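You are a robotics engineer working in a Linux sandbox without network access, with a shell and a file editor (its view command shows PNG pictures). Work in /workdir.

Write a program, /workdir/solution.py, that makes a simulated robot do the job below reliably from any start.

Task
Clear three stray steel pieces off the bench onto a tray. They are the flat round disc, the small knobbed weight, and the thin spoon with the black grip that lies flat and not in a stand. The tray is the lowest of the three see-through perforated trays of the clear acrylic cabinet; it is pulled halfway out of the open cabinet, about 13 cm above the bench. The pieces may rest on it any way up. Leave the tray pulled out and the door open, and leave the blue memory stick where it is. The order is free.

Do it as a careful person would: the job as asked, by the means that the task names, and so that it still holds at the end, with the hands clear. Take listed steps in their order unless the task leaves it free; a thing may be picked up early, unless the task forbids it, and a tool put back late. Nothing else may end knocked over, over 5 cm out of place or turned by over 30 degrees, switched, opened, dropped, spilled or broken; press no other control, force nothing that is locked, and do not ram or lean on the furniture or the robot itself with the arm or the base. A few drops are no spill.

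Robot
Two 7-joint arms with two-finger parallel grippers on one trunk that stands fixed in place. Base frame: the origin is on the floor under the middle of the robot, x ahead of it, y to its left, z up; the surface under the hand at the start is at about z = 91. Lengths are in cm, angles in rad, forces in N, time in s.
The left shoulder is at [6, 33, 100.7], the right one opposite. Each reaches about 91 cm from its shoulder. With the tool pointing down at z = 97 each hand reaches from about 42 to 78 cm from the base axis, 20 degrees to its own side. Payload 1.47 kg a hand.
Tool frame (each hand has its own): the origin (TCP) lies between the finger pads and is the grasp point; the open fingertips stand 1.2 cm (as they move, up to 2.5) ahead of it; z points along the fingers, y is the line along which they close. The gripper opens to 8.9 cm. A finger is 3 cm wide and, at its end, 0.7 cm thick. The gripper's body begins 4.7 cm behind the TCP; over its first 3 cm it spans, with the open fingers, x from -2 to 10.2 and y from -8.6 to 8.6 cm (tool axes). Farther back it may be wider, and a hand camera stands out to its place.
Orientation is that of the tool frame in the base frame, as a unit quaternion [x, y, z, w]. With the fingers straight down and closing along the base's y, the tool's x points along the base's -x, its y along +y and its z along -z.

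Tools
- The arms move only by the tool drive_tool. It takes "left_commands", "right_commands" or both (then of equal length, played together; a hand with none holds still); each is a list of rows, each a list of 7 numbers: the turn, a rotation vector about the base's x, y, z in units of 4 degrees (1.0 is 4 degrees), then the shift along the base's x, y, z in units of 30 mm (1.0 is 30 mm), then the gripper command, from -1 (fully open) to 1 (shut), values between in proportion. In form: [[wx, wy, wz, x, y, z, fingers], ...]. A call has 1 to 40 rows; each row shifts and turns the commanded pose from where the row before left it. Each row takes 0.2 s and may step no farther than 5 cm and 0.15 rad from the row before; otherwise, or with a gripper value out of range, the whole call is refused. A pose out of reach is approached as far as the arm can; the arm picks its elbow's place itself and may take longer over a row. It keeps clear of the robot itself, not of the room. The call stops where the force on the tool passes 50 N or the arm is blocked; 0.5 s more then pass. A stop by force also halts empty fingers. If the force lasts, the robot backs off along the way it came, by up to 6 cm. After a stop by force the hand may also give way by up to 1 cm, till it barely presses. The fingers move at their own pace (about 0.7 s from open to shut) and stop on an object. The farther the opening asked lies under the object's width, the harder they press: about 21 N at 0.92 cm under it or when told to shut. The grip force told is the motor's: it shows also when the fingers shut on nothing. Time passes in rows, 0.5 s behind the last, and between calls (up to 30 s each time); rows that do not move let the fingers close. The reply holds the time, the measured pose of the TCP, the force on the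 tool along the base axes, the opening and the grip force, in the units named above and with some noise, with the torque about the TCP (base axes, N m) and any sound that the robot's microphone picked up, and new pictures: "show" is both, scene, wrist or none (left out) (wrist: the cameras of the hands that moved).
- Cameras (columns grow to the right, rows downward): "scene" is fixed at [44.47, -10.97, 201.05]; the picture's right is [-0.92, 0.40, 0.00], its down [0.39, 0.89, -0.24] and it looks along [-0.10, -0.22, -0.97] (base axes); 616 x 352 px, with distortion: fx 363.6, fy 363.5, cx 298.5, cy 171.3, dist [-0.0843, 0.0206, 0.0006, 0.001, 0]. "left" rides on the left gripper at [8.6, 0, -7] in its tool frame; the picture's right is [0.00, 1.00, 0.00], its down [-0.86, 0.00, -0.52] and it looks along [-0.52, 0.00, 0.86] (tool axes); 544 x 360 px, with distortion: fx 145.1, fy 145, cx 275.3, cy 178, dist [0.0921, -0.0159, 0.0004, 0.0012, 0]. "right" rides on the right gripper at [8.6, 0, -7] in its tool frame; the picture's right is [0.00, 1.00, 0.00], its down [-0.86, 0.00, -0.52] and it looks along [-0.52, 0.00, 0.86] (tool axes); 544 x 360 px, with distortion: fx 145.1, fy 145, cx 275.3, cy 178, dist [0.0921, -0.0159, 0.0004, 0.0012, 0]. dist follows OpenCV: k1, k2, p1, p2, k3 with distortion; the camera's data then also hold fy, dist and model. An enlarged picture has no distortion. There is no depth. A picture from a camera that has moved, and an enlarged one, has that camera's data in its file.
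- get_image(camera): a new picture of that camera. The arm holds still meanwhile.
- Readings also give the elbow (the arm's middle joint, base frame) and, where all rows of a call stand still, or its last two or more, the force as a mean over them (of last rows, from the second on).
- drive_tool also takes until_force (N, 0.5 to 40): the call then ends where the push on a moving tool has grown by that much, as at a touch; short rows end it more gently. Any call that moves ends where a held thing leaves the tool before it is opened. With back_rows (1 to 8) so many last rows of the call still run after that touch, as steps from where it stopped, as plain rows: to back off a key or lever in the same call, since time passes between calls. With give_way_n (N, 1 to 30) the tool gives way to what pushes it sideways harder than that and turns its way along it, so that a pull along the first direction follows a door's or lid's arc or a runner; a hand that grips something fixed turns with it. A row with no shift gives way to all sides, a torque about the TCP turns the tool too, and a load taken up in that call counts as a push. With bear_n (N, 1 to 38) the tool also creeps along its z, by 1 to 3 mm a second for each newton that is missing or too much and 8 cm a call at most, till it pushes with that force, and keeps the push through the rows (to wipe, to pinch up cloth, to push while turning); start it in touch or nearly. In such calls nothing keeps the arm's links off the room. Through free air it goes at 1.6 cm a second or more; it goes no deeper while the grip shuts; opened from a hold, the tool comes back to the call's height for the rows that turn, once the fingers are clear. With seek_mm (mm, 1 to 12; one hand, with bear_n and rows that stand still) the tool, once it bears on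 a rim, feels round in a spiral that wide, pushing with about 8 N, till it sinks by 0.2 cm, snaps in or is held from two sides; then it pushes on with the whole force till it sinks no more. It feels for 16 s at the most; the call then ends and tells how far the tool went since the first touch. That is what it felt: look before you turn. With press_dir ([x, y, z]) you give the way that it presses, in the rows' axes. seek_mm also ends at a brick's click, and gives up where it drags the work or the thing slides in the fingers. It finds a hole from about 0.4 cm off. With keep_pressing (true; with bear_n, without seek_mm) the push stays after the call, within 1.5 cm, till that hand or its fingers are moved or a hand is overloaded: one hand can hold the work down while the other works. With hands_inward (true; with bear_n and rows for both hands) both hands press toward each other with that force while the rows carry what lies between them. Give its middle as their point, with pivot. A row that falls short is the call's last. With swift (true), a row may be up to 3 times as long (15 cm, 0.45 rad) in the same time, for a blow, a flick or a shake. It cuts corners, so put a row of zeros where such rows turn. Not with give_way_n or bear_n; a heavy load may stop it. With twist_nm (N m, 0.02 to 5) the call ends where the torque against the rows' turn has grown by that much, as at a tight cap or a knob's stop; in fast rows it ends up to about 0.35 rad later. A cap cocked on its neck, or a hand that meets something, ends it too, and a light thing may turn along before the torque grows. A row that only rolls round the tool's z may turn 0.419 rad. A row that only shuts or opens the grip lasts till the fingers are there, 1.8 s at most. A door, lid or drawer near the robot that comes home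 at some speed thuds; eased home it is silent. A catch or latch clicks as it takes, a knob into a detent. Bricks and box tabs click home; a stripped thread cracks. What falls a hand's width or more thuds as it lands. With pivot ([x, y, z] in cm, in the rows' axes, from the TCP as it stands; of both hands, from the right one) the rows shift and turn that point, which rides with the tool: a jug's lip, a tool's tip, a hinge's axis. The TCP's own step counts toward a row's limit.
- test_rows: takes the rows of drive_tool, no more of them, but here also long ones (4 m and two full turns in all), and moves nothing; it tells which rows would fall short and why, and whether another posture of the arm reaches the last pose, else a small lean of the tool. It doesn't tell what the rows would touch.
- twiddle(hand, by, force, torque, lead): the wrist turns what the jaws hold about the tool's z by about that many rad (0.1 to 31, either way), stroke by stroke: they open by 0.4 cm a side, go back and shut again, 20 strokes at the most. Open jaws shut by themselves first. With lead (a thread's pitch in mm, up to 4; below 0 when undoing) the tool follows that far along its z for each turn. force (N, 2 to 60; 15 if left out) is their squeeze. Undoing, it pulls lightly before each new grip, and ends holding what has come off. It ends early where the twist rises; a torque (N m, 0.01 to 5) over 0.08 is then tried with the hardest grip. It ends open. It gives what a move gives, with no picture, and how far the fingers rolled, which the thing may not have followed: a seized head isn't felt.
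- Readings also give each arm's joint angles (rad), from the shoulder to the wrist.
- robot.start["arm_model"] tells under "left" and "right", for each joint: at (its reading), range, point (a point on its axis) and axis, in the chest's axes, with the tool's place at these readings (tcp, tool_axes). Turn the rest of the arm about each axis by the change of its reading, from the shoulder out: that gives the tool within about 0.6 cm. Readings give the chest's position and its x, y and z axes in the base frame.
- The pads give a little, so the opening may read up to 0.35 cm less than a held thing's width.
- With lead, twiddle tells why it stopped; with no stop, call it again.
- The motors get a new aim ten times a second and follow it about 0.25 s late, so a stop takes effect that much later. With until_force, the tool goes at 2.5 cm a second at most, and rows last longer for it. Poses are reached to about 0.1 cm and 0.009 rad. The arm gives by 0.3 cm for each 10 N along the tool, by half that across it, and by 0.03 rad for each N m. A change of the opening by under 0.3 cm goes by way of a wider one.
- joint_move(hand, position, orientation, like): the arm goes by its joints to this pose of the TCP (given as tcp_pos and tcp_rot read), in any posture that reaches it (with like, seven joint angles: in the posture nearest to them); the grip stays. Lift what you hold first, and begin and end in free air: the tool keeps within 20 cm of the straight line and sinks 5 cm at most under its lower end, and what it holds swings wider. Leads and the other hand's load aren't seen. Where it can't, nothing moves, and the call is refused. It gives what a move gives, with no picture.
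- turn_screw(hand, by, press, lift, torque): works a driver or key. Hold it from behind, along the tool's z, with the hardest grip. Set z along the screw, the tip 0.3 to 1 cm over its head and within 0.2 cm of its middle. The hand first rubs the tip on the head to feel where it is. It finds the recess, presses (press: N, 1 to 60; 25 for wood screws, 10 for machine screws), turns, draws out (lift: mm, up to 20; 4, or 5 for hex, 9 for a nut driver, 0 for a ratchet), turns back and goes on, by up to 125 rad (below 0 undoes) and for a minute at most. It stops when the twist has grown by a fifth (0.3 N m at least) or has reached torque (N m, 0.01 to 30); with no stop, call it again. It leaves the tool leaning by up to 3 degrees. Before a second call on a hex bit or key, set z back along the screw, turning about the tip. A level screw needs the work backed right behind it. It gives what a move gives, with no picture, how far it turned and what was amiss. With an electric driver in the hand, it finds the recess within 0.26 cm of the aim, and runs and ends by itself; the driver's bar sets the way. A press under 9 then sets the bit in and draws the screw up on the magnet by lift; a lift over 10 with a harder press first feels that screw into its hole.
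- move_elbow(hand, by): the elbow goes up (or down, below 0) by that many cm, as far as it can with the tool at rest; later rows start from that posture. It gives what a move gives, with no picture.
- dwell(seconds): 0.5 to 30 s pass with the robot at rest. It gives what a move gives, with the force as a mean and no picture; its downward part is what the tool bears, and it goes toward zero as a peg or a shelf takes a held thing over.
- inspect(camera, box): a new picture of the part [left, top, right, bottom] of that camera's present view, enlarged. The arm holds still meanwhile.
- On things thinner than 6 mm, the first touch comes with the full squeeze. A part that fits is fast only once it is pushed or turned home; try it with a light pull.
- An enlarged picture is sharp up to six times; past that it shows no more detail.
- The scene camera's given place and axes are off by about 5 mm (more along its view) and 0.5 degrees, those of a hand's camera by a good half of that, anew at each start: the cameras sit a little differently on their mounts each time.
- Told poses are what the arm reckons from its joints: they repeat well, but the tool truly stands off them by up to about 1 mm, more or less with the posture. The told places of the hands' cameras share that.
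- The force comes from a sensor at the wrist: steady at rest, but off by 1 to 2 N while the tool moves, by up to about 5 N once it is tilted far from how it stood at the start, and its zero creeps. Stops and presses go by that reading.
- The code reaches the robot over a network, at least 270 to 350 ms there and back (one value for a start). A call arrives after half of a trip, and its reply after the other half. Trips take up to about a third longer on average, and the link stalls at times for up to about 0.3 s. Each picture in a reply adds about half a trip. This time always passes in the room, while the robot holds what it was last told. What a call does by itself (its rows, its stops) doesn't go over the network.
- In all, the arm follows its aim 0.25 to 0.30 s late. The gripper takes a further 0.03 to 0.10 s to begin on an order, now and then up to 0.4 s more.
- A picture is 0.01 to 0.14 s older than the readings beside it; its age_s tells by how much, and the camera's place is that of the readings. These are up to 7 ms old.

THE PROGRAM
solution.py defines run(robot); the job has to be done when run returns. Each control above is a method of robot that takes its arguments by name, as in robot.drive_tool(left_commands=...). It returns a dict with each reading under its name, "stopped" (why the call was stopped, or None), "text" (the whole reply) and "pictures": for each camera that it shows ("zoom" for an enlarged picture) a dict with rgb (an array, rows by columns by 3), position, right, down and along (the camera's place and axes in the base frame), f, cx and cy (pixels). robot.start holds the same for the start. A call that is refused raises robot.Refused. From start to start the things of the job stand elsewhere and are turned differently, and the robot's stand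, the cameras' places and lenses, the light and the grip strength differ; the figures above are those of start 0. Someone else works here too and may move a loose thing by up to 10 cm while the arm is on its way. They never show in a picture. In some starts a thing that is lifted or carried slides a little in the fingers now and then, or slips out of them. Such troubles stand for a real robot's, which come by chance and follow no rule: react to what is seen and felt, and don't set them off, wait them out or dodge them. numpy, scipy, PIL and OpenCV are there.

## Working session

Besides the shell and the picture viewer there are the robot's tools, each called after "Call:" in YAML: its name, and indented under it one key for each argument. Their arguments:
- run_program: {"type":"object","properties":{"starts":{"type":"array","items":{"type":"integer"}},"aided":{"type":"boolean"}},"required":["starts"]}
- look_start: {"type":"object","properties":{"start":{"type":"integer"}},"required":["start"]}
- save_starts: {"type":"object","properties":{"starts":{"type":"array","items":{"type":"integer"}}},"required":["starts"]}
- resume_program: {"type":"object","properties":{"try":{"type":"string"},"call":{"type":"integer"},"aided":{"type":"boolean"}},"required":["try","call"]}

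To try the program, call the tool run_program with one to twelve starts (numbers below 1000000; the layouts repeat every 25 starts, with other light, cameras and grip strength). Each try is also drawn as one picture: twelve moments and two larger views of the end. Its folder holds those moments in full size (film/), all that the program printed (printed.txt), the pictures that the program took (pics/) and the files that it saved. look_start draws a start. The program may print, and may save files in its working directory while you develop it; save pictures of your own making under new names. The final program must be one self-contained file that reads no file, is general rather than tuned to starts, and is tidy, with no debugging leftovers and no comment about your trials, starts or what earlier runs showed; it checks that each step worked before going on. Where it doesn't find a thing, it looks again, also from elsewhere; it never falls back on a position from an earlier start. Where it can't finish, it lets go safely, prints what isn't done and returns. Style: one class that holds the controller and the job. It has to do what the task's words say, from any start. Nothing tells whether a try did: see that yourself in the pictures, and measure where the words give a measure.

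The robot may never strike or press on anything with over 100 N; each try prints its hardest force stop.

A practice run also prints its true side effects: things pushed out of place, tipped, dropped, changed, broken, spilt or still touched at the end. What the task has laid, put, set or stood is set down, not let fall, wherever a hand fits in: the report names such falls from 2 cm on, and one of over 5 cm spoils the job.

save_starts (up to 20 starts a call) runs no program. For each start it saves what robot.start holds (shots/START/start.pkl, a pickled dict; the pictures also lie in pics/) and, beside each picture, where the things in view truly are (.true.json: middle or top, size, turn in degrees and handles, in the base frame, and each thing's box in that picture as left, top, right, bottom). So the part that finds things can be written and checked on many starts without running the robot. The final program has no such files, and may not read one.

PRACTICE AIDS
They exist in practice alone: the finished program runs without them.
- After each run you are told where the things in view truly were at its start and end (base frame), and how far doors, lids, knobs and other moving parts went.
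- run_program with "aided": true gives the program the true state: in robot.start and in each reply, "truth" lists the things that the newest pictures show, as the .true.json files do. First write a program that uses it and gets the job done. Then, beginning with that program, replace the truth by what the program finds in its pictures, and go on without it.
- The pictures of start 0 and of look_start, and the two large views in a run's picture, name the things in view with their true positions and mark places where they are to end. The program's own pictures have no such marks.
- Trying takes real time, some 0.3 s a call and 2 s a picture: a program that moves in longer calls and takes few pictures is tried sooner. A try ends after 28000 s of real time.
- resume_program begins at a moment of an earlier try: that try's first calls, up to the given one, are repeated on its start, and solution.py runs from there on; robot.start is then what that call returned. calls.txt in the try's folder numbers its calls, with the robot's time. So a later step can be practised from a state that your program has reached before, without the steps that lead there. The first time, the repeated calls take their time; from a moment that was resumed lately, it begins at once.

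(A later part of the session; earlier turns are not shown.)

```bash
cd /workdir && wc dev/p3_job.py && sed -n 1,420p dev/p3_job.py
```

```text
  581  3238 31791 dev/p3_job.py


class BenchClearer:
    """The controller and the job.  A step that goes wrong raises RuntimeError."""

    def __init__(self, robot):
        self.robot = robot
        self.readings = dict(robot.start)
        self.arms = {hand: arm_model(robot.start, hand) for hand in HANDS}
        self.asked_opening = {hand: FULL_OPENING for hand in HANDS}
        self.camera_errors = {hand: camera_error(dict(robot.start["pictures"][hand]), self.pose(hand)[:3],
                                                 self.axes(hand), self.opening(hand)) for hand in HANDS}
        self.scene_error = np.zeros(3)
        self.random = np.random.default_rng(0)
        self.tray = None
        self.stick = None
        self.pieces = {}
        self.mistakes = []
        self.failures = dict.fromkeys(PIECES, 0)

    # Readings

    def call(self, control, **arguments):
        try:
            reply = getattr(self.robot, control)(**arguments)
        except self.robot.Refused as refusal:
            raise RuntimeError(f"{control} was refused: {refusal}") from refusal
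        self.readings.update(reply)
        return reply

    def axes(self, hand):
        return Rotation.from_quat(self.readings[f"{hand}_tcp_rot"]).as_matrix()

    def pose(self, hand):
        return pose_of(self.readings[f"{hand}_tcp_pos"], self.axes(hand))

    def posture(self, hand):
        return np.array(self.readings[f"{hand}_joint angles"])

    def opening(self, hand):
        return float(np.clip(self.readings[f"{hand}_gripper_width"], 0, FULL_OPENING))

    def body(self, hand):
        return whole_arm_spheres(self.arms[hand], self.posture(hand), self.opening(hand))[0]

    # What is where

    def to_tray(self, points):
        return (points - self.tray.origin) @ about_z(self.tray.yaw)

    def from_tray(self, points):
        return self.tray.origin + np.asarray(points, float) @ about_z(self.tray.yaw).T

    def within(self, points, area):
        """Whether points lie in a rectangle of the tray frame."""
        local = self.to_tray(points)[..., :2]
        return ((local > area[0][:2]) & (local < area[1][:2])).all(axis=-1)

    def is_done(self, kind):
        piece = self.pieces.get(kind)
        return piece is not None and is_up(piece) and self.within(middle(piece), TRAY_FLOOR)

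    def door(self, top):
        hinge, end = self.from_tray(DOOR_FOOT * LEVEL)
        return box(hinge, azimuth(end - hinge), (-2, -1, BENCH_Z), (np.linalg.norm(end - hinge) + 1.5, 3, top))

    def furniture(self):
        """Boxes round the tray, its lip and the rest."""
        return [box(self.tray.origin, self.tray.yaw, *corners) for corners in SOLIDS.values()] + [self.door(CABINET_TOP)]

    def loose_things(self, but=None):
        """Points over each piece and over the memory stick."""
        things = [piece_points(piece) for kind, piece in self.pieces.items() if kind != but]
        return things if self.stick is None else things + [self.stick]

    def free_air_gap(self, hand, postures):
        """How far an arm is from the room, the things and the rest of the robot, for postures (n, 7)."""
        arm, other = self.arms[hand], self.body(OTHER[hand])
        bodies = whole_arm_spheres(arm, postures, self.opening(hand))
        solids = self.furniture() + [box_round(points) for points in self.loose_things()]
        return np.min([clearance(bodies, solids), lowest(bodies) - BENCH_Z,
                       separation(bodies, np.vstack([TRUNK, self.arms[OTHER[hand]].column, other[other[:, 3] > 0.7]])),
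                       separation(bodies[:, UPPER_SPHERES:], arm.column)], axis=0)

    # Moves

    def drive(self, hand, poses, step=2.5, **options):
        """Move through poses in straight lines, by step cm a row.  Tells what stopped it, if anything."""
        path = [self.pose(hand)]
        path[0][3] = poses[0][3] + wrap(path[0][3] - poses[0][3])
        for pose in poses:
            way = pose - path[-1]
            count = 1 + int(max(np.linalg.norm(way[:3]), 20 * np.linalg.norm(way[3:])) / step)
            path += list(np.linspace(path[-1], pose, count + 1)[1:])
        path = np.array(path + path[-1:])
        axes = np.concatenate([[self.axes(hand)], tool_axes(path[1:])])
        turns = Rotation.from_matrix(axes[1:] @ axes[:-1].mT).as_rotvec(degrees=True)
        fingers = np.full(len(turns), 1 - 2 * self.asked_opening[hand] / FULL_OPENING)
        rows = np.column_stack([turns / 4, np.diff(path[:, :3], axis=0) / 3, fingers])
        for part in np.array_split(rows, 1 + len(rows) // 40):
            stopped = self.call("drive_tool", **{f"{hand}_commands": part.tolist()}, **options)["stopped"]
            if stopped:
                return stopped
        if np.linalg.norm((self.pose(hand) - path[-1])[:3]) > 1.0:
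            raise RuntimeError(f"the {hand} arm fell short of its aim")
        return None

    def move(self, hand, poses, step=2.5, **options):
        """Drive where nothing should be in the way."""
        stopped = self.drive(hand, poses, step, **options)
        if stopped:
            raise RuntimeError(stopped)

    def set_fingers(self, hand, *openings):
        if openings != (self.asked_opening[hand],):
            self.asked_opening[hand] = openings[-1]
            rows = [[0.0] * 6 + [1 - 2 * float(opening) / FULL_OPENING] for opening in openings]
            self.call("drive_tool", **{f"{hand}_commands": rows})

    def tucked_postures(self, hand):
        """Postures with the hand drawn in, all round the shoulder."""
        arm = self.arms[hand]
        poses = np.array([(*(arm.shoulder + 23 * bearing(aim) + rise * UP), aim + turn, 0.0)
                          for aim in np.radians(np.arange(-120, 121, 15))
                          for rise in (10, 26) for turn in (-1.3, 0.0, 1.3)])
        postures, room = plain_postures(arm, poses)
        return postures[(room > 0.1) & (self.free_air_gap(hand, postures) > 3)]

    def route(self, hand, goal):
        """Postures that lead to the goal through free air, by straight lines of the joints."""
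        arm, ends = self.arms[hand], np.array([self.posture(hand), goal])
        now = forward(arm, ends)
        raised = inverse(arm, ends, shifted(pose_of(now.tcp, now.tool), 14, 4) * (1, 1, 1, 1, 0.6), 8)[0]
        swung = [raised + swing * np.eye(7)[0] for swing in (-0.5, -0.25, 0, 0.25, 0.5)]
        stops = np.vstack([*swung, self.tucked_postures(hand)])
        for count in (30, 100, 200):
            stops = np.vstack([stops, self.random.normal(np.linspace(*ends, count), 0.5)])
            stops = stops[(joint_room(arm, stops) > 0.1) & (self.free_air_gap(hand, stops) > 3)]
            way = self.shortest_way(hand, np.vstack([ends, stops]))
            if way is not None:
                return way
        raise RuntimeError(f"no free way for the {hand} arm")

    def shortest_way(self, hand, stops):
        """A short and roomy way from the first posture to the second by any of the others, or None."""
        least = min(2.0, self.free_air_gap(hand, stops[:2]).min() - 0.3)
        lengths = cdist(stops * JOINT_LEVERS, stops * JOINT_LEVERS) + 5
        costs, unchecked = 1.5 * lengths, set(combinations(range(len(stops)), 2))
        for _ in range(400):
            total, previous = dijkstra(costs, indices=1, return_predecessors=True)
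            if np.isinf(total[0]):
                break
            order = [0]
            while order[-1] != 1:
                order.append(previous[order[-1]])
            legs = unchecked & {tuple(sorted(leg)) for leg in zip(order, order[1:])}
            if not legs:
                return stops[order]
            unchecked -= legs
            for a, b in legs:
                gaps = self.free_air_gap(hand, np.linspace(stops[a], stops[b], 2 + int(lengths[a, b] / 3)))
                costs[a, b] = costs[b, a] = lengths[a, b] * (1 + 6 * shortfall(gaps, least, 8).mean())
        return None

    def travel(self, hand, goal):
        """Bring the empty hand's arm into a posture."""
        stops = self.route(hand, goal)
        for start, end in zip(stops, stops[1:]):
            for posture in np.linspace(start, end, 2 + int(np.abs(end - start).max() / 0.9))[1:]:
                there = forward(self.arms[hand], posture)
                stopped = self.call("joint_move", hand=hand, position=there.tcp[0].tolist(), like=posture.tolist(),
                                    orientation=Rotation.from_matrix(there.tool[0]).as_quat().tolist())["stopped"]
                if stopped or np.abs(self.posture(hand) - posture).max() > 0.4:
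                    raise RuntimeError(stopped or f"the {hand} arm took another posture")

    def park(self, hand, busy=()):
        """Tuck an arm away from the scene camera's view, and from postures that the other arm will take."""
        postures = np.vstack([self.posture(hand), self.tucked_postures(hand)])
        bodies = whole_arm_spheres(self.arms[hand], postures)
        bench = self.from_tray(list(product(range(-28, 21, 8), range(-16, 57, 8), [BENCH_Z])))
        sights = np.linspace(bench, self.robot.start["pictures"]["scene"]["position"], 12)[:8].reshape(-1, 3)
        passages = [self.free_air_gap(hand, between) for between in np.linspace(postures[0], postures, 8)[2:-1]]
        costs = (3 * shortfall(separation(bodies, as_spheres(sights, 0.0)), -10, 12)
                 + 8 * shortfall(np.min(passages, axis=0), -10, 3)
                 + 20 * shortfall(self.free_air_gap(hand, postures), -10, 9)
                 + 0.5 * shortfall(np.abs(bodies[..., 1]).min(axis=1), 0, 20)
                 + 0.03 * np.linalg.norm(postures - postures[0], axis=1) + 0.03 * (np.arange(len(postures)) > 0))
        for posture in busy:
            costs += 10 * shortfall(separation(bodies, whole_arm_spheres(self.arms[OTHER[hand]], posture)[0]), -15, 15)
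        if costs.argmin() > 0:
            self.travel(hand, postures[costs.argmin()])

    def park_both(self):
        for hand in sorted(HANDS, key=lambda hand: -self.to_tray(self.pose(hand)[:3])[0]):
            self.park(hand)

    def reach(self, hand, postures, opening):
        """Bring an arm into the first of the postures that it will work in, with the other arm out of the way."""
        self.park(OTHER[hand], postures)
        self.set_fingers(hand, opening)
        self.travel(hand, postures[0])

    # Looking

    def picture(self, camera):
        picture = dict(self.call("get_image", camera=camera)["pictures"][camera])
        error = self.axes(camera) @ self.camera_errors[camera] if camera in HANDS else self.scene_error
        picture["position"] = picture["position"] + error
        return picture

    def look(self, camera, cuts, *squares):
        """Top views of level squares (centre, half side), from cuts by cuts enlarged pictures."""
        whole = self.picture(camera)
        size = np.array(whole["rgb"].shape[1::-1])
        grid = np.array(list(product(*[np.linspace(-1, 1, 5)] * 2, [0])))
        pixels = np.clip(project(whole, np.vstack([centre + span * grid for centre, span in squares])), 0, size)
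        low, extent = pixels.min(axis=0), np.ptp(pixels, axis=0) / cuts
        tiles = []
        for cut in product(range(cuts), repeat=2):
            frame = np.clip([low + extent * cut - 8, low + extent * np.add(cut, 1) + 8], 0, size)
            reply = self.call("inspect", camera=camera, box=frame.astype(int).ravel().tolist())
            tiles.append(reply["pictures"]["zoom"])
        robot = np.vstack([TRUNK, *map(self.body, HANDS), *(arm.column for arm in self.arms.values())])
        views = [top_view(whole, tiles, *square) for square in squares]
        for view in views:
            view["clear"] &= ~covered_by(view, robot + (0, 0, 0, 0.4))
        return views

    def look_over(self, camera, cuts, spot, span):
        """Top views of the bench round a spot of the tray frame, and of the tray."""
        return self.look(camera, cuts, (self.from_tray((*spot, BENCH_Z)), span), (self.from_tray((4, 0, TRAY_Z)), 28))

    def look_from_hand(self, target, tilt):
        """Aim a hand camera at a point of the tray frame and look round it; no views if no arm reaches."""
        aim = self.from_tray(target)
        poses = np.array([shifted(np.r_[aim, self.tray.yaw + turn, tilt + more], back=LOOK_DISTANCE)
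                          for turn in HEADINGS for more in (0, 0.2, 0.4, 0.6) if tilt + more < 1.3])
        options = []
        for hand, arm in self.arms.items():
            postures, room = plain_postures(arm, poses)
            costs = (shortfall(room, 0.0, 0.1) + self.arm_cost(hand, postures, poses[:, None])
                     + shortfall(clearance(whole_arm_spheres(arm, postures), self.furniture()), 3.5, 8)
                     + 0.5 * np.abs(poses[:, 3] - self.tray.yaw) + poses[:, 4])
            options.append((costs.min(), hand, postures[costs.argmin()]))
        cost, hand, posture = min(options, key=lambda option: option[0])
        if np.isinf(cost):
            return []
        self.reach(hand, [posture], FULL_OPENING)
        return self.look_over(hand, 2, target[:2], 34)

    def locate_tray(self):
        """Find the tray roughly, by the scene camera."""
        scene = self.robot.start["pictures"]["scene"]
        centre = on_level(scene, (scene["cx"], scene["cy"]), TRAY_Z)
        tray = find_tray(*self.look("scene", 3, (centre, 80)))
        if tray.score < 0.3:
            self.draw_hands_in()
            raise RuntimeError("the tray isn't in sight")
        self.tray = tray

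    def draw_hands_in(self):
        """Clear the view without knowing the room: each hand goes toward its own shoulder."""
        for hand, arm in self.arms.items():
            pose = self.pose(hand)
            outward = (pose[:3] - arm.shoulder) * LEVEL
            pose[:3] -= unit(outward) * np.clip(np.linalg.norm(outward) - 25, 0, 10)
            self.move(hand, [pose], until_force=10)

    def refine_tray(self, scene_views, close_views):
        """Fix the tray's place by a hand camera, and learn from it how far the scene camera is off."""
        close = fit_outline(close_views[1], tray_outline, self.tray.origin, self.tray.yaw, 2.5, 0.02)
        far = fit_outline(scene_views[1], tray_outline, self.tray.origin, self.tray.yaw, 0.8, 0.02)
        if close.score < 0.2:
            self.tray = None
            raise RuntimeError("the hand camera doesn't see the tray where it seemed to be")
        self.tray = close
        if far.score > 0.2:
            error = close.origin - far.origin
            self.scene_error = self.scene_error + error
            for view in scene_views:
                view.update(position=view["position"] + error, ground=view["ground"] + error)

    def search_area(self, view):
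        """The pixels of a top view in which something could lie on the bench, or on the tray."""
        if view["level"] == TRAY_Z:
            return view["clear"] & self.within(view["ground"], TRAY_SEARCH_AREA)
        area = view["clear"] & self.within(view["ground"], SEARCH_AREA)
        for name in ("cabinet below the tray", "cabinet right side", "balance"):
            area &= ~self.within(view["ground"], SOLIDS[name])
        bright = blur(grey(view), 3) > 0.6 * np.percentile(np.r_[0, grey(view)[view["clear"]]], 75)
        return area & (blur(np.float32(bright | ~view["clear"]), 2 * TOP_VIEW_SCALE) > 0.35)

    def sightings(self, view, kind):
        """What looks like a piece of that kind in a view, but for known things."""
        known = as_spheres(np.vstack([np.empty((0, 3)), *self.loose_things(but=kind)]), 1.0)
        return find_pieces(view, kind, self.search_area(view) & ~covered_by(view, known))

    def note_stick(self, views):
        sticks = (find_stick(view, self.search_area(view)) for view in views if view["level"] == BENCH_Z)
        self.stick = next((stick for stick in sticks if stick is not None), self.stick)

    def identify(self, scene_views, hand_views):
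        """Work out where the memory stick and the pieces are: where views from several places agree best."""
        self.note_stick(scene_views + hand_views)
        self.pieces = {}
        for kind in PIECES:
            from_afar, from_near = ([piece for view in views for piece in self.sightings(view, kind)]
                                    for views in (scene_views, hand_views))
            found = from_near + [piece for piece in from_afar if not is_up(piece)]
            for piece in found:
                piece.evidence = sum(other.score for other in from_afar + from_near if is_same(piece, other))
                piece.evidence /= 2 ** sum(is_same(piece, mistake) for mistake in self.mistakes)
            if found:
                self.pieces[kind] = max(found, key=lambda piece: (piece.evidence, piece.score))

    def survey(self):
        """Look over the tray and the bench; from further places too while a piece isn't clearly seen."""
        if self.tray is None:
            self.locate_tray()
        hand_views = self.look_from_hand(*LOOKOUTS[0])
        if not hand_views:
            raise RuntimeError("the tray is out of reach")
        self.park_both()
        scene_views = self.look_over("scene", 3, (-3, 22), 56)
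        self.refine_tray(scene_views, hand_views)
        self.identify(scene_views, hand_views)
        for lookout in LOOKOUTS[1:]:
            if sum(piece.evidence > SURE_SCORE for piece in self.pieces.values()) == len(PIECES):
                break
            hand_views += self.look_from_hand(*lookout)
            self.identify(scene_views, hand_views)

    def look_closely(self, hand, piece):
        """Find a piece again by the camera of a hand that stands before it."""
        centre = np.r_[middle(piece)[:2], TRAY_Z if is_up(piece) else BENCH_Z]
        views = self.look(hand, 1, (centre, 14))
        self.note_stick(views)
        found = [other for other in self.sightings(*views, piece.kind) if other.score > SURE_SCORE or is_same(piece, other)]
        if not found:
            self.mistakes.append(piece)
            raise RuntimeError(f"the {piece.kind} isn't where it should be")
        return max(found, key=lambda other: other.score + SURE_SCORE * is_same(piece, other))

    # Planning

    def hand_cost(self, piece, spheres, paths):
        """How near spheres that ride on the tool come to things along paths (n, steps, 5)."""
        things = [box_round(points) for points in self.loose_things(but=piece.kind)]
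        tray, lip, *others = self.furniture()
        spheres = moved(spheres, paths[..., :3], tool_axes(paths)).reshape(len(paths), -1, 4)
        return (2 * shortfall(clearance(spheres, [] if is_up(piece) else [tray, lip]), 0.25, 2.5)
                + 2 * shortfall(clearance(spheres, others), 0.6, 3.0)
                + 2 * shortfall(clearance(spheres, things), 0.1, 2.0))

    def arm_cost(self, hand, postures, paths):
        """How near an arm comes to its limits and to things as it follows paths (n, steps, 5)."""
        arm, costs = self.arms[hand], np.zeros(len(paths))
        solids = self.furniture()[:-1] + [box_round(points) for points in self.loose_things()]
        for poses in np.swapaxes(paths, 0, 1):
            postures, miss = inverse(arm, postures, poses, 4)
            links = arm_spheres(arm, postures)
            tool = moved(hand_spheres(FULL_OPENING), poses[:, :3], tool_axes(poses))
            own_gap = np.minimum(separation(links, TRUNK), separation(np.hstack([links[:, UPPER_SPHERES:], tool]), arm.column))
            costs = np.maximum(costs, shortfall(np.where(miss < 0.2, joint_room(arm, postures), -1), 0.08, 0.5)
                               + 2 * shortfall(clearance(links, solids), 1.0, 6.0)
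                               + 3 * shortfall(clearance(links, [self.door(200)]), 1.5, 13.0)
                               + shortfall(lowest(links) - BENCH_Z, 0.5, 3.0)
                               + 2 * shortfall(own_gap, 1.5, 8.0))
        return costs

    def grasps(self, piece, ready):
        """For each hand and tilt the best ways to take a piece; a hand that is ready should stay."""
        poses, width = grasp_poses(piece), grip_width(piece)
        paths = np.stack([shifted(poses, LIFT, back) for back in np.linspace(APPROACH, 0, 5)] + [poses], 1)
        palms = moved(hand_spheres(width)[FINGER_SPHERES + 4:], poses[:, :3], tool_axes(poses))
        hand_costs = (self.hand_cost(piece, hand_spheres(width + FINGER_ROOM), paths)
                      + shortfall(separation(palms, as_spheres(piece_points(piece), 0.3)), 0.2, 1.0)
                      + np.where(poses[:, 4] > 0, 0.7, 1.5) * poses[:, 4] ** 2)
        if not ready:
            hand_costs += 0.3 * self.failures[piece.kind] * self.random.random(len(poses))
        for hand, arm in self.arms.items():
            # The upper arm twists as the arm swings over to the tray, so it starts twisted the other way.
            swing = azimuth(piece.origin - arm.shoulder) - azimuth(self.tray.origin - arm.shoulder)
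            postures, room = plain_postures(arm, paths[:, 0], 0.7 * swing)
            costs = (hand_costs + shortfall(room, 0.0, 0.1) + self.arm_cost(hand, postures, paths[:, ::5])
                     + 0.05 * np.abs(postures[:, 6]))
            if ready:
                costs += np.minimum(2 * np.abs(postures - self.posture(hand)).max(axis=1) + (hand != ready), 1)
            for tilt in TILTS:
                ranked = np.argsort(costs)
                for index in ranked[(poses[ranked, 4] == tilt) & np.isfinite(costs[ranked])][:2]:
                    yield Record(hand=hand, posture=postures[index], grasp=poses[index], grasp_cost=costs[index])

    def drops(self, piece, grasp):
        """Poses for setting down on the tray a piece taken at that grasp, and their costs."""
        poses = np.array([(*spot, self.tray.yaw + turn, grasp[4])
                          for spot in self.from_tray(TRAY_SPOTS) for turn in HEADINGS])
        turns = tool_axes(poses) @ tool_axes(grasp).T
        points = (piece_points(piece) - piece.origin) @ turns.mT + poses[:, None, :3]
        poses[:, :3] += turns @ (grasp[:3] - piece.origin)
        inside = self.within(points, FREE_TRAY_AREA).all(axis=1)
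        poses, points = poses[inside], points[inside]
        depth, across, _ = np.moveaxis(self.to_tray(points), -1, 0)
        things = [box_round(thing) for thing in self.loose_things(but=piece.kind)]
        hands = moved(hand_spheres(grip_width(piece) + FINGER_ROOM), poses[:, :3], tool_axes(poses))
        return poses, (shortfall(clearance(hands, self.furniture()[3:]), 1.0, 3.5)
                       + 2 * shortfall(clearance(hands, things), 0.6, 2.0)
                       + shortfall(clearance(as_spheres(points, 0.0), things), 1.0, 3.0)
                       + 0.3 * shortfall(depth.min(axis=1), 2, 5.5)
                       + 0.2 * np.abs(across - LANES[piece.kind]).mean(axis=1))

    def carrying_ways(self, piece, load, grasp, drops):
        """The corners (n, 5, 5) of the ways to above places: up, back, on till something is near, up and across."""
        out = shifted(grasp, LIFT, APPROACH)
        overhead = shifted(drops, HOVER[piece.kind])
        low = np.linspace(out, shifted(drops, out[2] - drops[:, 2]), 16, axis=1)
        solids = [box_round(points) for points in self.loose_things(but=piece.kind)]
        solids.append(box(self.tray.origin, self.tray.yaw, SOLIDS["tray"][0] * LEVEL, SOLIDS["tray"][1]))
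        free = clearance(moved(load, low[:, 1:, :3], tool_axes(low[:, 1:])), solids) > 3
        rises = low[np.arange(len(low)), np.cumprod(free, axis=1).sum(axis=1)]
```

```bash
cd /workdir && sed -n 420,600p dev/p3_job.py; cat dev/p9_dev.py; cat dev/views.py; cat dev/ed.py; cat dev/build.sh; cat dev/lg.sh
```

```text
        rises = low[np.arange(len(low)), np.cumprod(free, axis=1).sum(axis=1)]
        corners = shifted(grasp, LIFT), out, rises, shifted(rises, overhead[:, 2] - out[2]), overhead
        return np.stack(np.broadcast_arrays(*corners), 1)

    def add_way(self, piece, plan):
        """Complete a plan that has a grasp with the best place on the tray and the way there."""
        arm = self.arms[plan.hand]
        poses, costs = self.drops(piece, plan.grasp)
        near = np.argsort(costs)[:400]
        poses, costs = poses[near], costs[near]
        ends, room = plain_postures(arm, poses)
        turn = arm.sense * (ends - plan.posture) @ (1, 0, 1, 0, 0, 0, -1)
        poses[:, 3] = plan.grasp[3] + turn + wrap(poses[:, 3] - plan.grasp[3] - turn)
        endings = np.stack([poses, shifted(poses, LIFT, APPROACH)], 1)
        costs += 0.1 * np.abs(poses[:, 3] - plan.grasp[3]) + shortfall(room, 0.0, 0.1)
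        costs += 0.5 * self.arm_cost(plan.hand, ends, endings)
        if np.isinf(costs).all():
            return np.inf
        ranked = np.argsort(costs)
        best = ranked[np.sort(np.unique(poses[ranked, 3].round(2), return_index=True)[1])[:8]]
        carried = as_spheres((piece_points(piece) - plan.grasp[:3]) @ tool_axes(plan.grasp), 0.0)
        load = np.vstack([hand_spheres(grip_width(piece)), carried])
        ways = self.carrying_ways(piece, load, plan.grasp, poses[best])
        paths = np.hstack([np.linspace(ways[:, k], ways[:, k + 1], n, axis=1) for k, n in enumerate((3, 10, 6, 8))])
        costs = costs[best] + 0.5 * self.hand_cost(piece, load, paths)
        costs += 0.7 * self.arm_cost(plan.hand, np.tile(plan.posture, (len(best), 1)), np.hstack([paths, endings[best]]))
        choice = costs.argmin()
        plan.way, plan.drop, plan.last_posture = ways[choice], poses[best[choice]], ends[best[choice]]
        return costs[choice]

    def plan(self, piece, ready=None):
        """The best way to bring a piece onto the tray; its cost is endless if there is none."""
        best = Record(cost=np.inf, grasp_cost=np.inf)
        for plan in sorted(self.grasps(piece, ready), key=lambda plan: plan.grasp_cost):
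            if plan.grasp_cost < min(best.cost - 0.5, best.grasp_cost + 0.3 * best.cost):
                plan.cost = plan.grasp_cost + self.add_way(piece, plan)
                best = min(best, plan, key=lambda plan: plan.cost)
        return best

    # The job

    def holds(self, hand, piece):
        return self.asked_opening[hand] == 0 and abs(self.opening(hand) - grip_width(piece)) < 0.9

    def check_hold(self, hand, piece):
        if not self.holds(hand, piece):
            raise RuntimeError(f"the {piece.kind} isn't in the fingers")

    def withdraw(self, hand):
        """Draw a hand back along its fingers as far as that makes room."""
        poses = np.array([shifted(self.pose(hand), LIFT, back) for back in np.linspace(0, APPROACH, 7)])
        postures, miss = inverse(self.arms[hand], np.tile(self.posture(hand), (len(poses), 1)), poses, 6)
        gaps = np.where(miss < 0.2, self.free_air_gap(hand, postures), -np.inf)
        if gaps[0] < 5:
            self.move(hand, [poses[0], poses[gaps.argmax()]], 0.5, until_force=8)

    def set_down(self, hand, piece, pose):
        """Lower a held piece toward a pose till it is felt to rest, and let go.  An early touch is tried harder."""
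        for force in (2.5, 5, 9):
            touched = self.drive(hand, [shifted(pose, -1.0)], 0.2, until_force=force)
            self.check_hold(hand, piece)
            if not touched:
                raise RuntimeError(f"nothing bears the {piece.kind}")
            if self.pose(hand)[2] < pose[2] + 0.4:
                break
        self.set_fingers(hand, grip_width(piece) + 0.5, grip_width(piece) + FINGER_ROOM)

    def approach(self, kind, plan):
        """Bring a hand before a piece, and follow it till the hand's camera bears the plan out."""
        for _ in range(4):
            hand = plan.hand
            self.reach(hand, np.linspace(plan.posture, plan.last_posture, 4), grip_width(self.pieces[kind]) + FINGER_ROOM)
            self.pieces[kind] = self.look_closely(hand, self.pieces[kind])
            plan = self.plan(self.pieces[kind], hand)
            if np.isinf(plan.cost):
                break
            if plan.hand == hand and np.abs(plan.posture - self.posture(hand)).max() < 0.15:
                return plan
        raise RuntimeError(f"no way to take the {kind}")

    def pick_up(self, piece, plan):
        width = grip_width(piece)
        self.set_fingers(plan.hand, width + FINGER_ROOM)
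        self.move(plan.hand, [plan.way[1], plan.way[0]], 0.5, until_force=5)
        self.move(plan.hand, [plan.grasp], 0.2, until_force=5)
        self.set_fingers(plan.hand, width + 0.8, width - 0.3, 0.0)
        if not self.holds(plan.hand, piece):
            self.set_fingers(plan.hand, width + FINGER_ROOM)
            raise RuntimeError(f"the fingers missed the {piece.kind}")

    def put_back(self, piece, plan):
        """Take a held piece back along its way, and set it down where it was."""
        way = np.vstack([plan.way, plan.drop])
        offsets = np.linspace(way[:-1], way[1:], 20) - self.pose(plan.hand)
        leg = np.linalg.norm(offsets[..., :3], axis=-1).min(axis=0).argmin()
        self.drive(plan.hand, way[leg::-1], 0.5, until_force=8)
        self.set_down(plan.hand, piece, plan.grasp)

    def deliver(self, piece, plan):
        """Carry a held piece over and set it down; if that fails, or the grip has gone bad, put it back."""
        hand, gripped = plan.hand, self.opening(plan.hand)
        try:
            self.move(hand, plan.way[:2], 0.5, until_force=8)
            for stretch in (plan.way[1:3], plan.way[2:]):
                if abs(self.opening(hand) - gripped) > 0.3:
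                    raise RuntimeError(f"the {piece.kind} has slid in the fingers")
                self.move(hand, stretch)
            self.check_hold(hand, piece)
            self.set_down(hand, piece, plan.drop)
        except RuntimeError:
            if self.holds(hand, piece):
                self.put_back(piece, plan)
            raise
        turn = plan.drop[3] - plan.grasp[3]
        piece.origin, piece.yaw = plan.drop[:3] + about_z(turn) @ (piece.origin - plan.grasp[:3]), piece.yaw + turn

    def put_on_tray(self, kind, plan):
        plan = self.approach(kind, plan)
        piece = self.pieces[kind]
        try:
            self.pick_up(piece, plan)
            self.deliver(piece, plan)
        finally:
            self.withdraw(plan.hand)
        self.pieces[kind] = self.look_closely(plan.hand, piece)

    def clear_bench(self):
        """Move the pieces that were seen on the bench; awkward ones wait till the others are out of the way."""
        while waiting := [kind for kind in LANES if kind in self.pieces and not self.is_done(kind)]:
            options = []
            for kind in waiting:
                plan = self.plan(self.pieces[kind])
                options.append((plan.cost + self.failures[kind], kind, plan))
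                if options[-1][0] < EASY_COST:
                    break
            cost, kind, plan = min(options)
            try:
                if np.isinf(cost):
                    self.mistakes += [self.pieces[kind] for kind in waiting]
                    raise RuntimeError(f"no way to take the {' or the '.join(waiting)}")
                self.put_on_tray(kind, plan)
            except RuntimeError:
                self.failures[kind] += 1
                raise

    def run(self):
        """Look and clear in turn, until a fresh look shows all pieces on the tray."""
        for rounds_left in range(ROUNDS, -1, -1):
            try:
                self.survey()
                if all(map(self.is_done, PIECES)) or not rounds_left:
                    self.park_both()
                    break
                self.clear_bench()
            except RuntimeError as trouble:
                print(f"Looking again: {trouble}")
        left = [kind for kind in PIECES if not self.is_done(kind)]
        print(f"Not done: not seen on the tray: {', '.join(left)}." if left else "All three pieces are on the tray.")


def run(robot):
    BenchClearer(robot).run()


# ---- development logging (not part of the final program) ----
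import pickle, time, traceback
np.set_printoptions(precision=2, suppress=True, linewidth=200)
_NAMES = {"spoon": "powder spoon", "disc": "steel sample disc", "weight": "steel check weight"}


class Logged(BenchClearer):
    def __init__(self, robot):
        self.file, self.n, self.truth, self.nv = open("log.txt", "w"), 0, {}, 0
        super().__init__(robot)
        self.note(robot.start)
        self.log("cam", self.camera_errors)

    def log(self, *a):
        print(*a, file=self.file, flush=True)

    def note(self, r):
        T = r.get("truth") or []
        for t in (T.get("things", []) if isinstance(T, dict) else T):
            old = self.truth.get(t["name"])
            if old and "centre" in t and "vial" not in t["name"] and np.linalg.norm(np.subtract(old["centre"], t["centre"])) > 0.25:
                self.log("      ~", t["name"], old["centre"], "->", t["centre"], t.get("tilt"), t.get("yaw"))
            self.truth[t["name"]] = t

    def call(self, control, **a):
        self.n += 1
        r = super().call(control, **a)
        h = a.get("hand") or ("left" if "left_commands" in a else "right" if "right_commands" in a else None)
        if h:
            self.log("    #%d" % self.n, "t%.1f" % r["t"], control[:5], h[0], len(a.get(h + "_commands", [])), a.get("until_force", ""), self.pose(h), "F", r[h + "_ft_force"],
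                     "w", r[h + "_gripper_width"], "dq%.2f" % np.abs(self.posture(h) - a["like"]).max() if "like" in a else "", (r["stopped"] or "")[:110],
                     [(k, v) for k, v in r.items() if "sound" in k or "heard" in k] or "")
            with open("texts.txt", "a") as f:
                print(self.n, r["text"], file=f)
        self.note(r)
        return r

    def show(self, p):
        t = self.truth.get(_NAMES[p.kind])
        c = box_round(piece_points(p))[:3]
        return "%s %s %s y%d s%.2f err%s" % (p.kind, p.rest, self.to_tray(p.origin).round(1), np.degrees(wrap(p.yaw - self.tray.yaw)), getattr(p, "evidence", p.score), (c - t["centre"]).round(1) if t else "?")

    def look(self, camera, cuts, *squares):
        views = super().look(camera, cuts, *squares)
        self.nv += 1
        for v, tag in zip(views, "ab"):
            d = {k: v[k] for k in ("position", "right", "down", "along", "f", "cx", "cy", "level")}
            d.update(png=cv2.imencode(".png", np.dstack([v["rgb"].clip(0, 255).round(), 255 * v["clear"]]).astype(np.uint8))[1], truth=dict(self.truth), tray=self.tray, camera=camera, cuts=cuts)
            pickle.dump(d, open("view%02d%s.pkl" % (self.nv, tag), "wb"))
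        self.log("  view", self.nv, camera, cuts)
        return views

    def locate_tray(self):
        super().locate_tray()
        self.log("tray", self.tray)

    def refine_tray(self, a, b):
        super().refine_tray(a, b)
        t = self.truth.get("lower acrylic shelf")
        self.log("refined", "%.2f" % self.tray.score, self.scene_error, "shelf", self.to_tray(np.array(t["top"])) if t else "", "%.1f" % np.degrees(self.tray.yaw))

    def identify(self, *views):
        t = time.process_time()
        super().identify(*views)
        self.log("identify %.0fs" % (time.process_time() - t), " | ".join(map(self.show, self.pieces.values())), "stick", None if self.stick is None else self.to_tray(self.stick.mean(0))[:2])

    def look_closely(self, hand, piece):
        p = super().look_closely(hand, piece)
        self.log("close", self.show(p))
        return p

    def pick_up(self, piece, plan):
        self.log("pick", piece.kind, plan.hand, "cost %.1f" % plan.cost, "h%d>%d t%d" % tuple(np.degrees([wrap(plan.grasp[3] - self.tray.yaw), wrap(plan.drop[3] - self.tray.yaw), plan.grasp[4]]).round()), plan.grasp[:3], plan.drop[:3])
        return super().pick_up(piece, plan)

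    def survey(self):
        try:
            return super().survey()
        except RuntimeError as e:
            self.log("TROUBLE survey", e)
            raise

    def clear_bench(self):
        try:
            return super().clear_bench()
        except RuntimeError as e:
            self.log("TROUBLE", e)
            raise


def run(robot):
    t = time.time()
    job = Logged(robot)
    job.run()
    job.log("end real %.0f cpu %.0f sim %.0f" % (time.time() - t, time.process_time(), job.readings["t"]))
from common import *
from sol import *
NAMES={"spoon": "powder spoon", "disc": "steel sample disc", "weight": "steel check weight"}
np.set_printoptions(precision=2,suppress=True,linewidth=170)
def load(f):
    v=pickle.load(open(f,'rb'));im=cv2.imdecode(v.pop('png'),-1)
    v['rgb']=im[...,:3].astype(np.float32);v['clear']=im[...,3]>0;t=np.arange(len(im))
    v['ground']=on_level(v,np.stack(np.meshgrid(t,t),-1),v.setdefault('level',BENCH_Z));return v
def crop(v,P,half,k,outlines=()):
    c=project(v,np.array(P,float));M=np.array([[k,0,k*(half-c[0])],[0,k,k*(half-c[1])]])
    im=cv2.warpAffine(v['rgb'].astype(np.float32),M,(int(2*half*k),)*2,flags=cv2.INTER_CUBIC).clip(0,255).astype(np.uint8)
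    for o,col in zip(outlines,((255,0,0),(0,160,0),(0,0,255))):
        for q in (project(v,o[:,0])-c+half)*k: cv2.circle(im,tuple(q.round().astype(int).tolist()),1,col,-1)
    return im
def edit(path,*pairs):
    s=open(path).read()
    for a,b in zip(pairs[::2],pairs[1::2]):
        if isinstance(a,tuple):
            i=s.index(a[0]);j=s.index(a[1],i) if a[1] else len(s);s=s[:i]+b+s[j:]
        else:
            assert a in s,('missing',a);s=s.replace(a,b)
    open(path,'w').write(s)
P1,P2,P3,P9=['/workdir/dev/'+n for n in('p1_head.py','p2_arm.py','p3_job.py','p9_dev.py')]
#!/bin/bash
cd /workdir
cat dev/p1_head.py dev/p2_arm.py dev/p3_job.py > dev/sol.py
if [ "$1" = dev ]; then cat dev/sol.py dev/p9_dev.py > solution.py; elif [ "$1" = final ]; then cp dev/sol.py solution.py; fi
#!/bin/bash
# short log of runs
for d in "$@"; do echo "== $d"; grep -v "^    #" $d/log.txt | grep -v "~\|^cam\|^tray" | sed 's/  */ /g; s/ 91\. \]/]/g; s/\[ /[/g; s/ \]/]/g; s/ flat//g; s/ upright//g; s/ y4 / /g; s/ y4[89] / /g; s/ -\?0\.\]/]/g; s/ stick.*//; s/^\(pick.*t-\?[0-9]*\) \[.*/\1/' | awk '/^ view/{printf "v%s ", $2; next}{print}'; done
```

```bash
cd /workdir && ls runs | tail -40; ls runs/013_start19; du -sh runs; df -h . | tail -1
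```

```text
005_start14
005_start15
005_start16
005_start17
005_start18
005_start19
005_start20
005_start21
005_start22
005_start24
005_start31
006_start6
007_start6
008_start6
009_start6
010_start6
011_start0
011_start1
011_start15
011_start17
011_start21
011_start9
012_start1
012_start10
012_start13
012_start17
012_start18
012_start2
012_start21
012_start3
013_start11
013_start12
013_start14
013_start16
013_start19
013_start2
013_start4
013_start5
013_start7
013_start8
calls.txt
film
film.png
log.txt
pics
printed.txt
solution.py
texts.txt
view01a.pkl
view02a.pkl
view02b.pkl
view03a.pkl
view03b.pkl
view04a.pkl
view05a.pkl
view05b.pkl
view06a.pkl
view06b.pkl
view07a.pkl
view07b.pkl
view08a.pkl
view08b.pkl
view09a.pkl
view09b.pkl
view10a.pkl
view10b.pkl
view11a.pkl
view12a.pkl
view13a.pkl
view14a.pkl
view15a.pkl
view15b.pkl
view16a.pkl
view16b.pkl
view17a.pkl
view17b.pkl
view18a.pkl
view18b.pkl
view19a.pkl
view19b.pkl
view20a.pkl
view20b.pkl
view21a.pkl
view21b.pkl
view22a.pkl
view22b.pkl
view23a.pkl
view23b.pkl
view24a.pkl
view24b.pkl
view25a.pkl
view25b.pkl
view26a.pkl
view26b.pkl
view27a.pkl
view27b.pkl
view28a.pkl
view28b.pkl
view29a.pkl
view29b.pkl
view30a.pkl
view30b.pkl
view31a.pkl
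view31b.pkl
view32a.pkl
view32b.pkl
view33a.pkl
view33b.pkl
view34a.pkl
view34b.pkl
view35a.pkl
view35b.pkl
view36a.pkl
view36b.pkl
view37a.pkl
view37b.pkl
view38a.pkl
view38b.pkl
view39a.pkl
view39b.pkl
view40a.pkl
view40b.pkl
view41a.pkl
view41b.pkl
view42a.pkl
view43a.pkl
view43b.pkl
view44a.pkl
view44b.pkl
view45a.pkl
view45b.pkl
view46a.pkl
view46b.pkl
view47a.pkl
view47b.pkl
view48a.pkl
view48b.pkl
view49a.pkl
view49b.pkl
1.3G	runs
/dev/vda        252G  2.9G   79G   4% /
```

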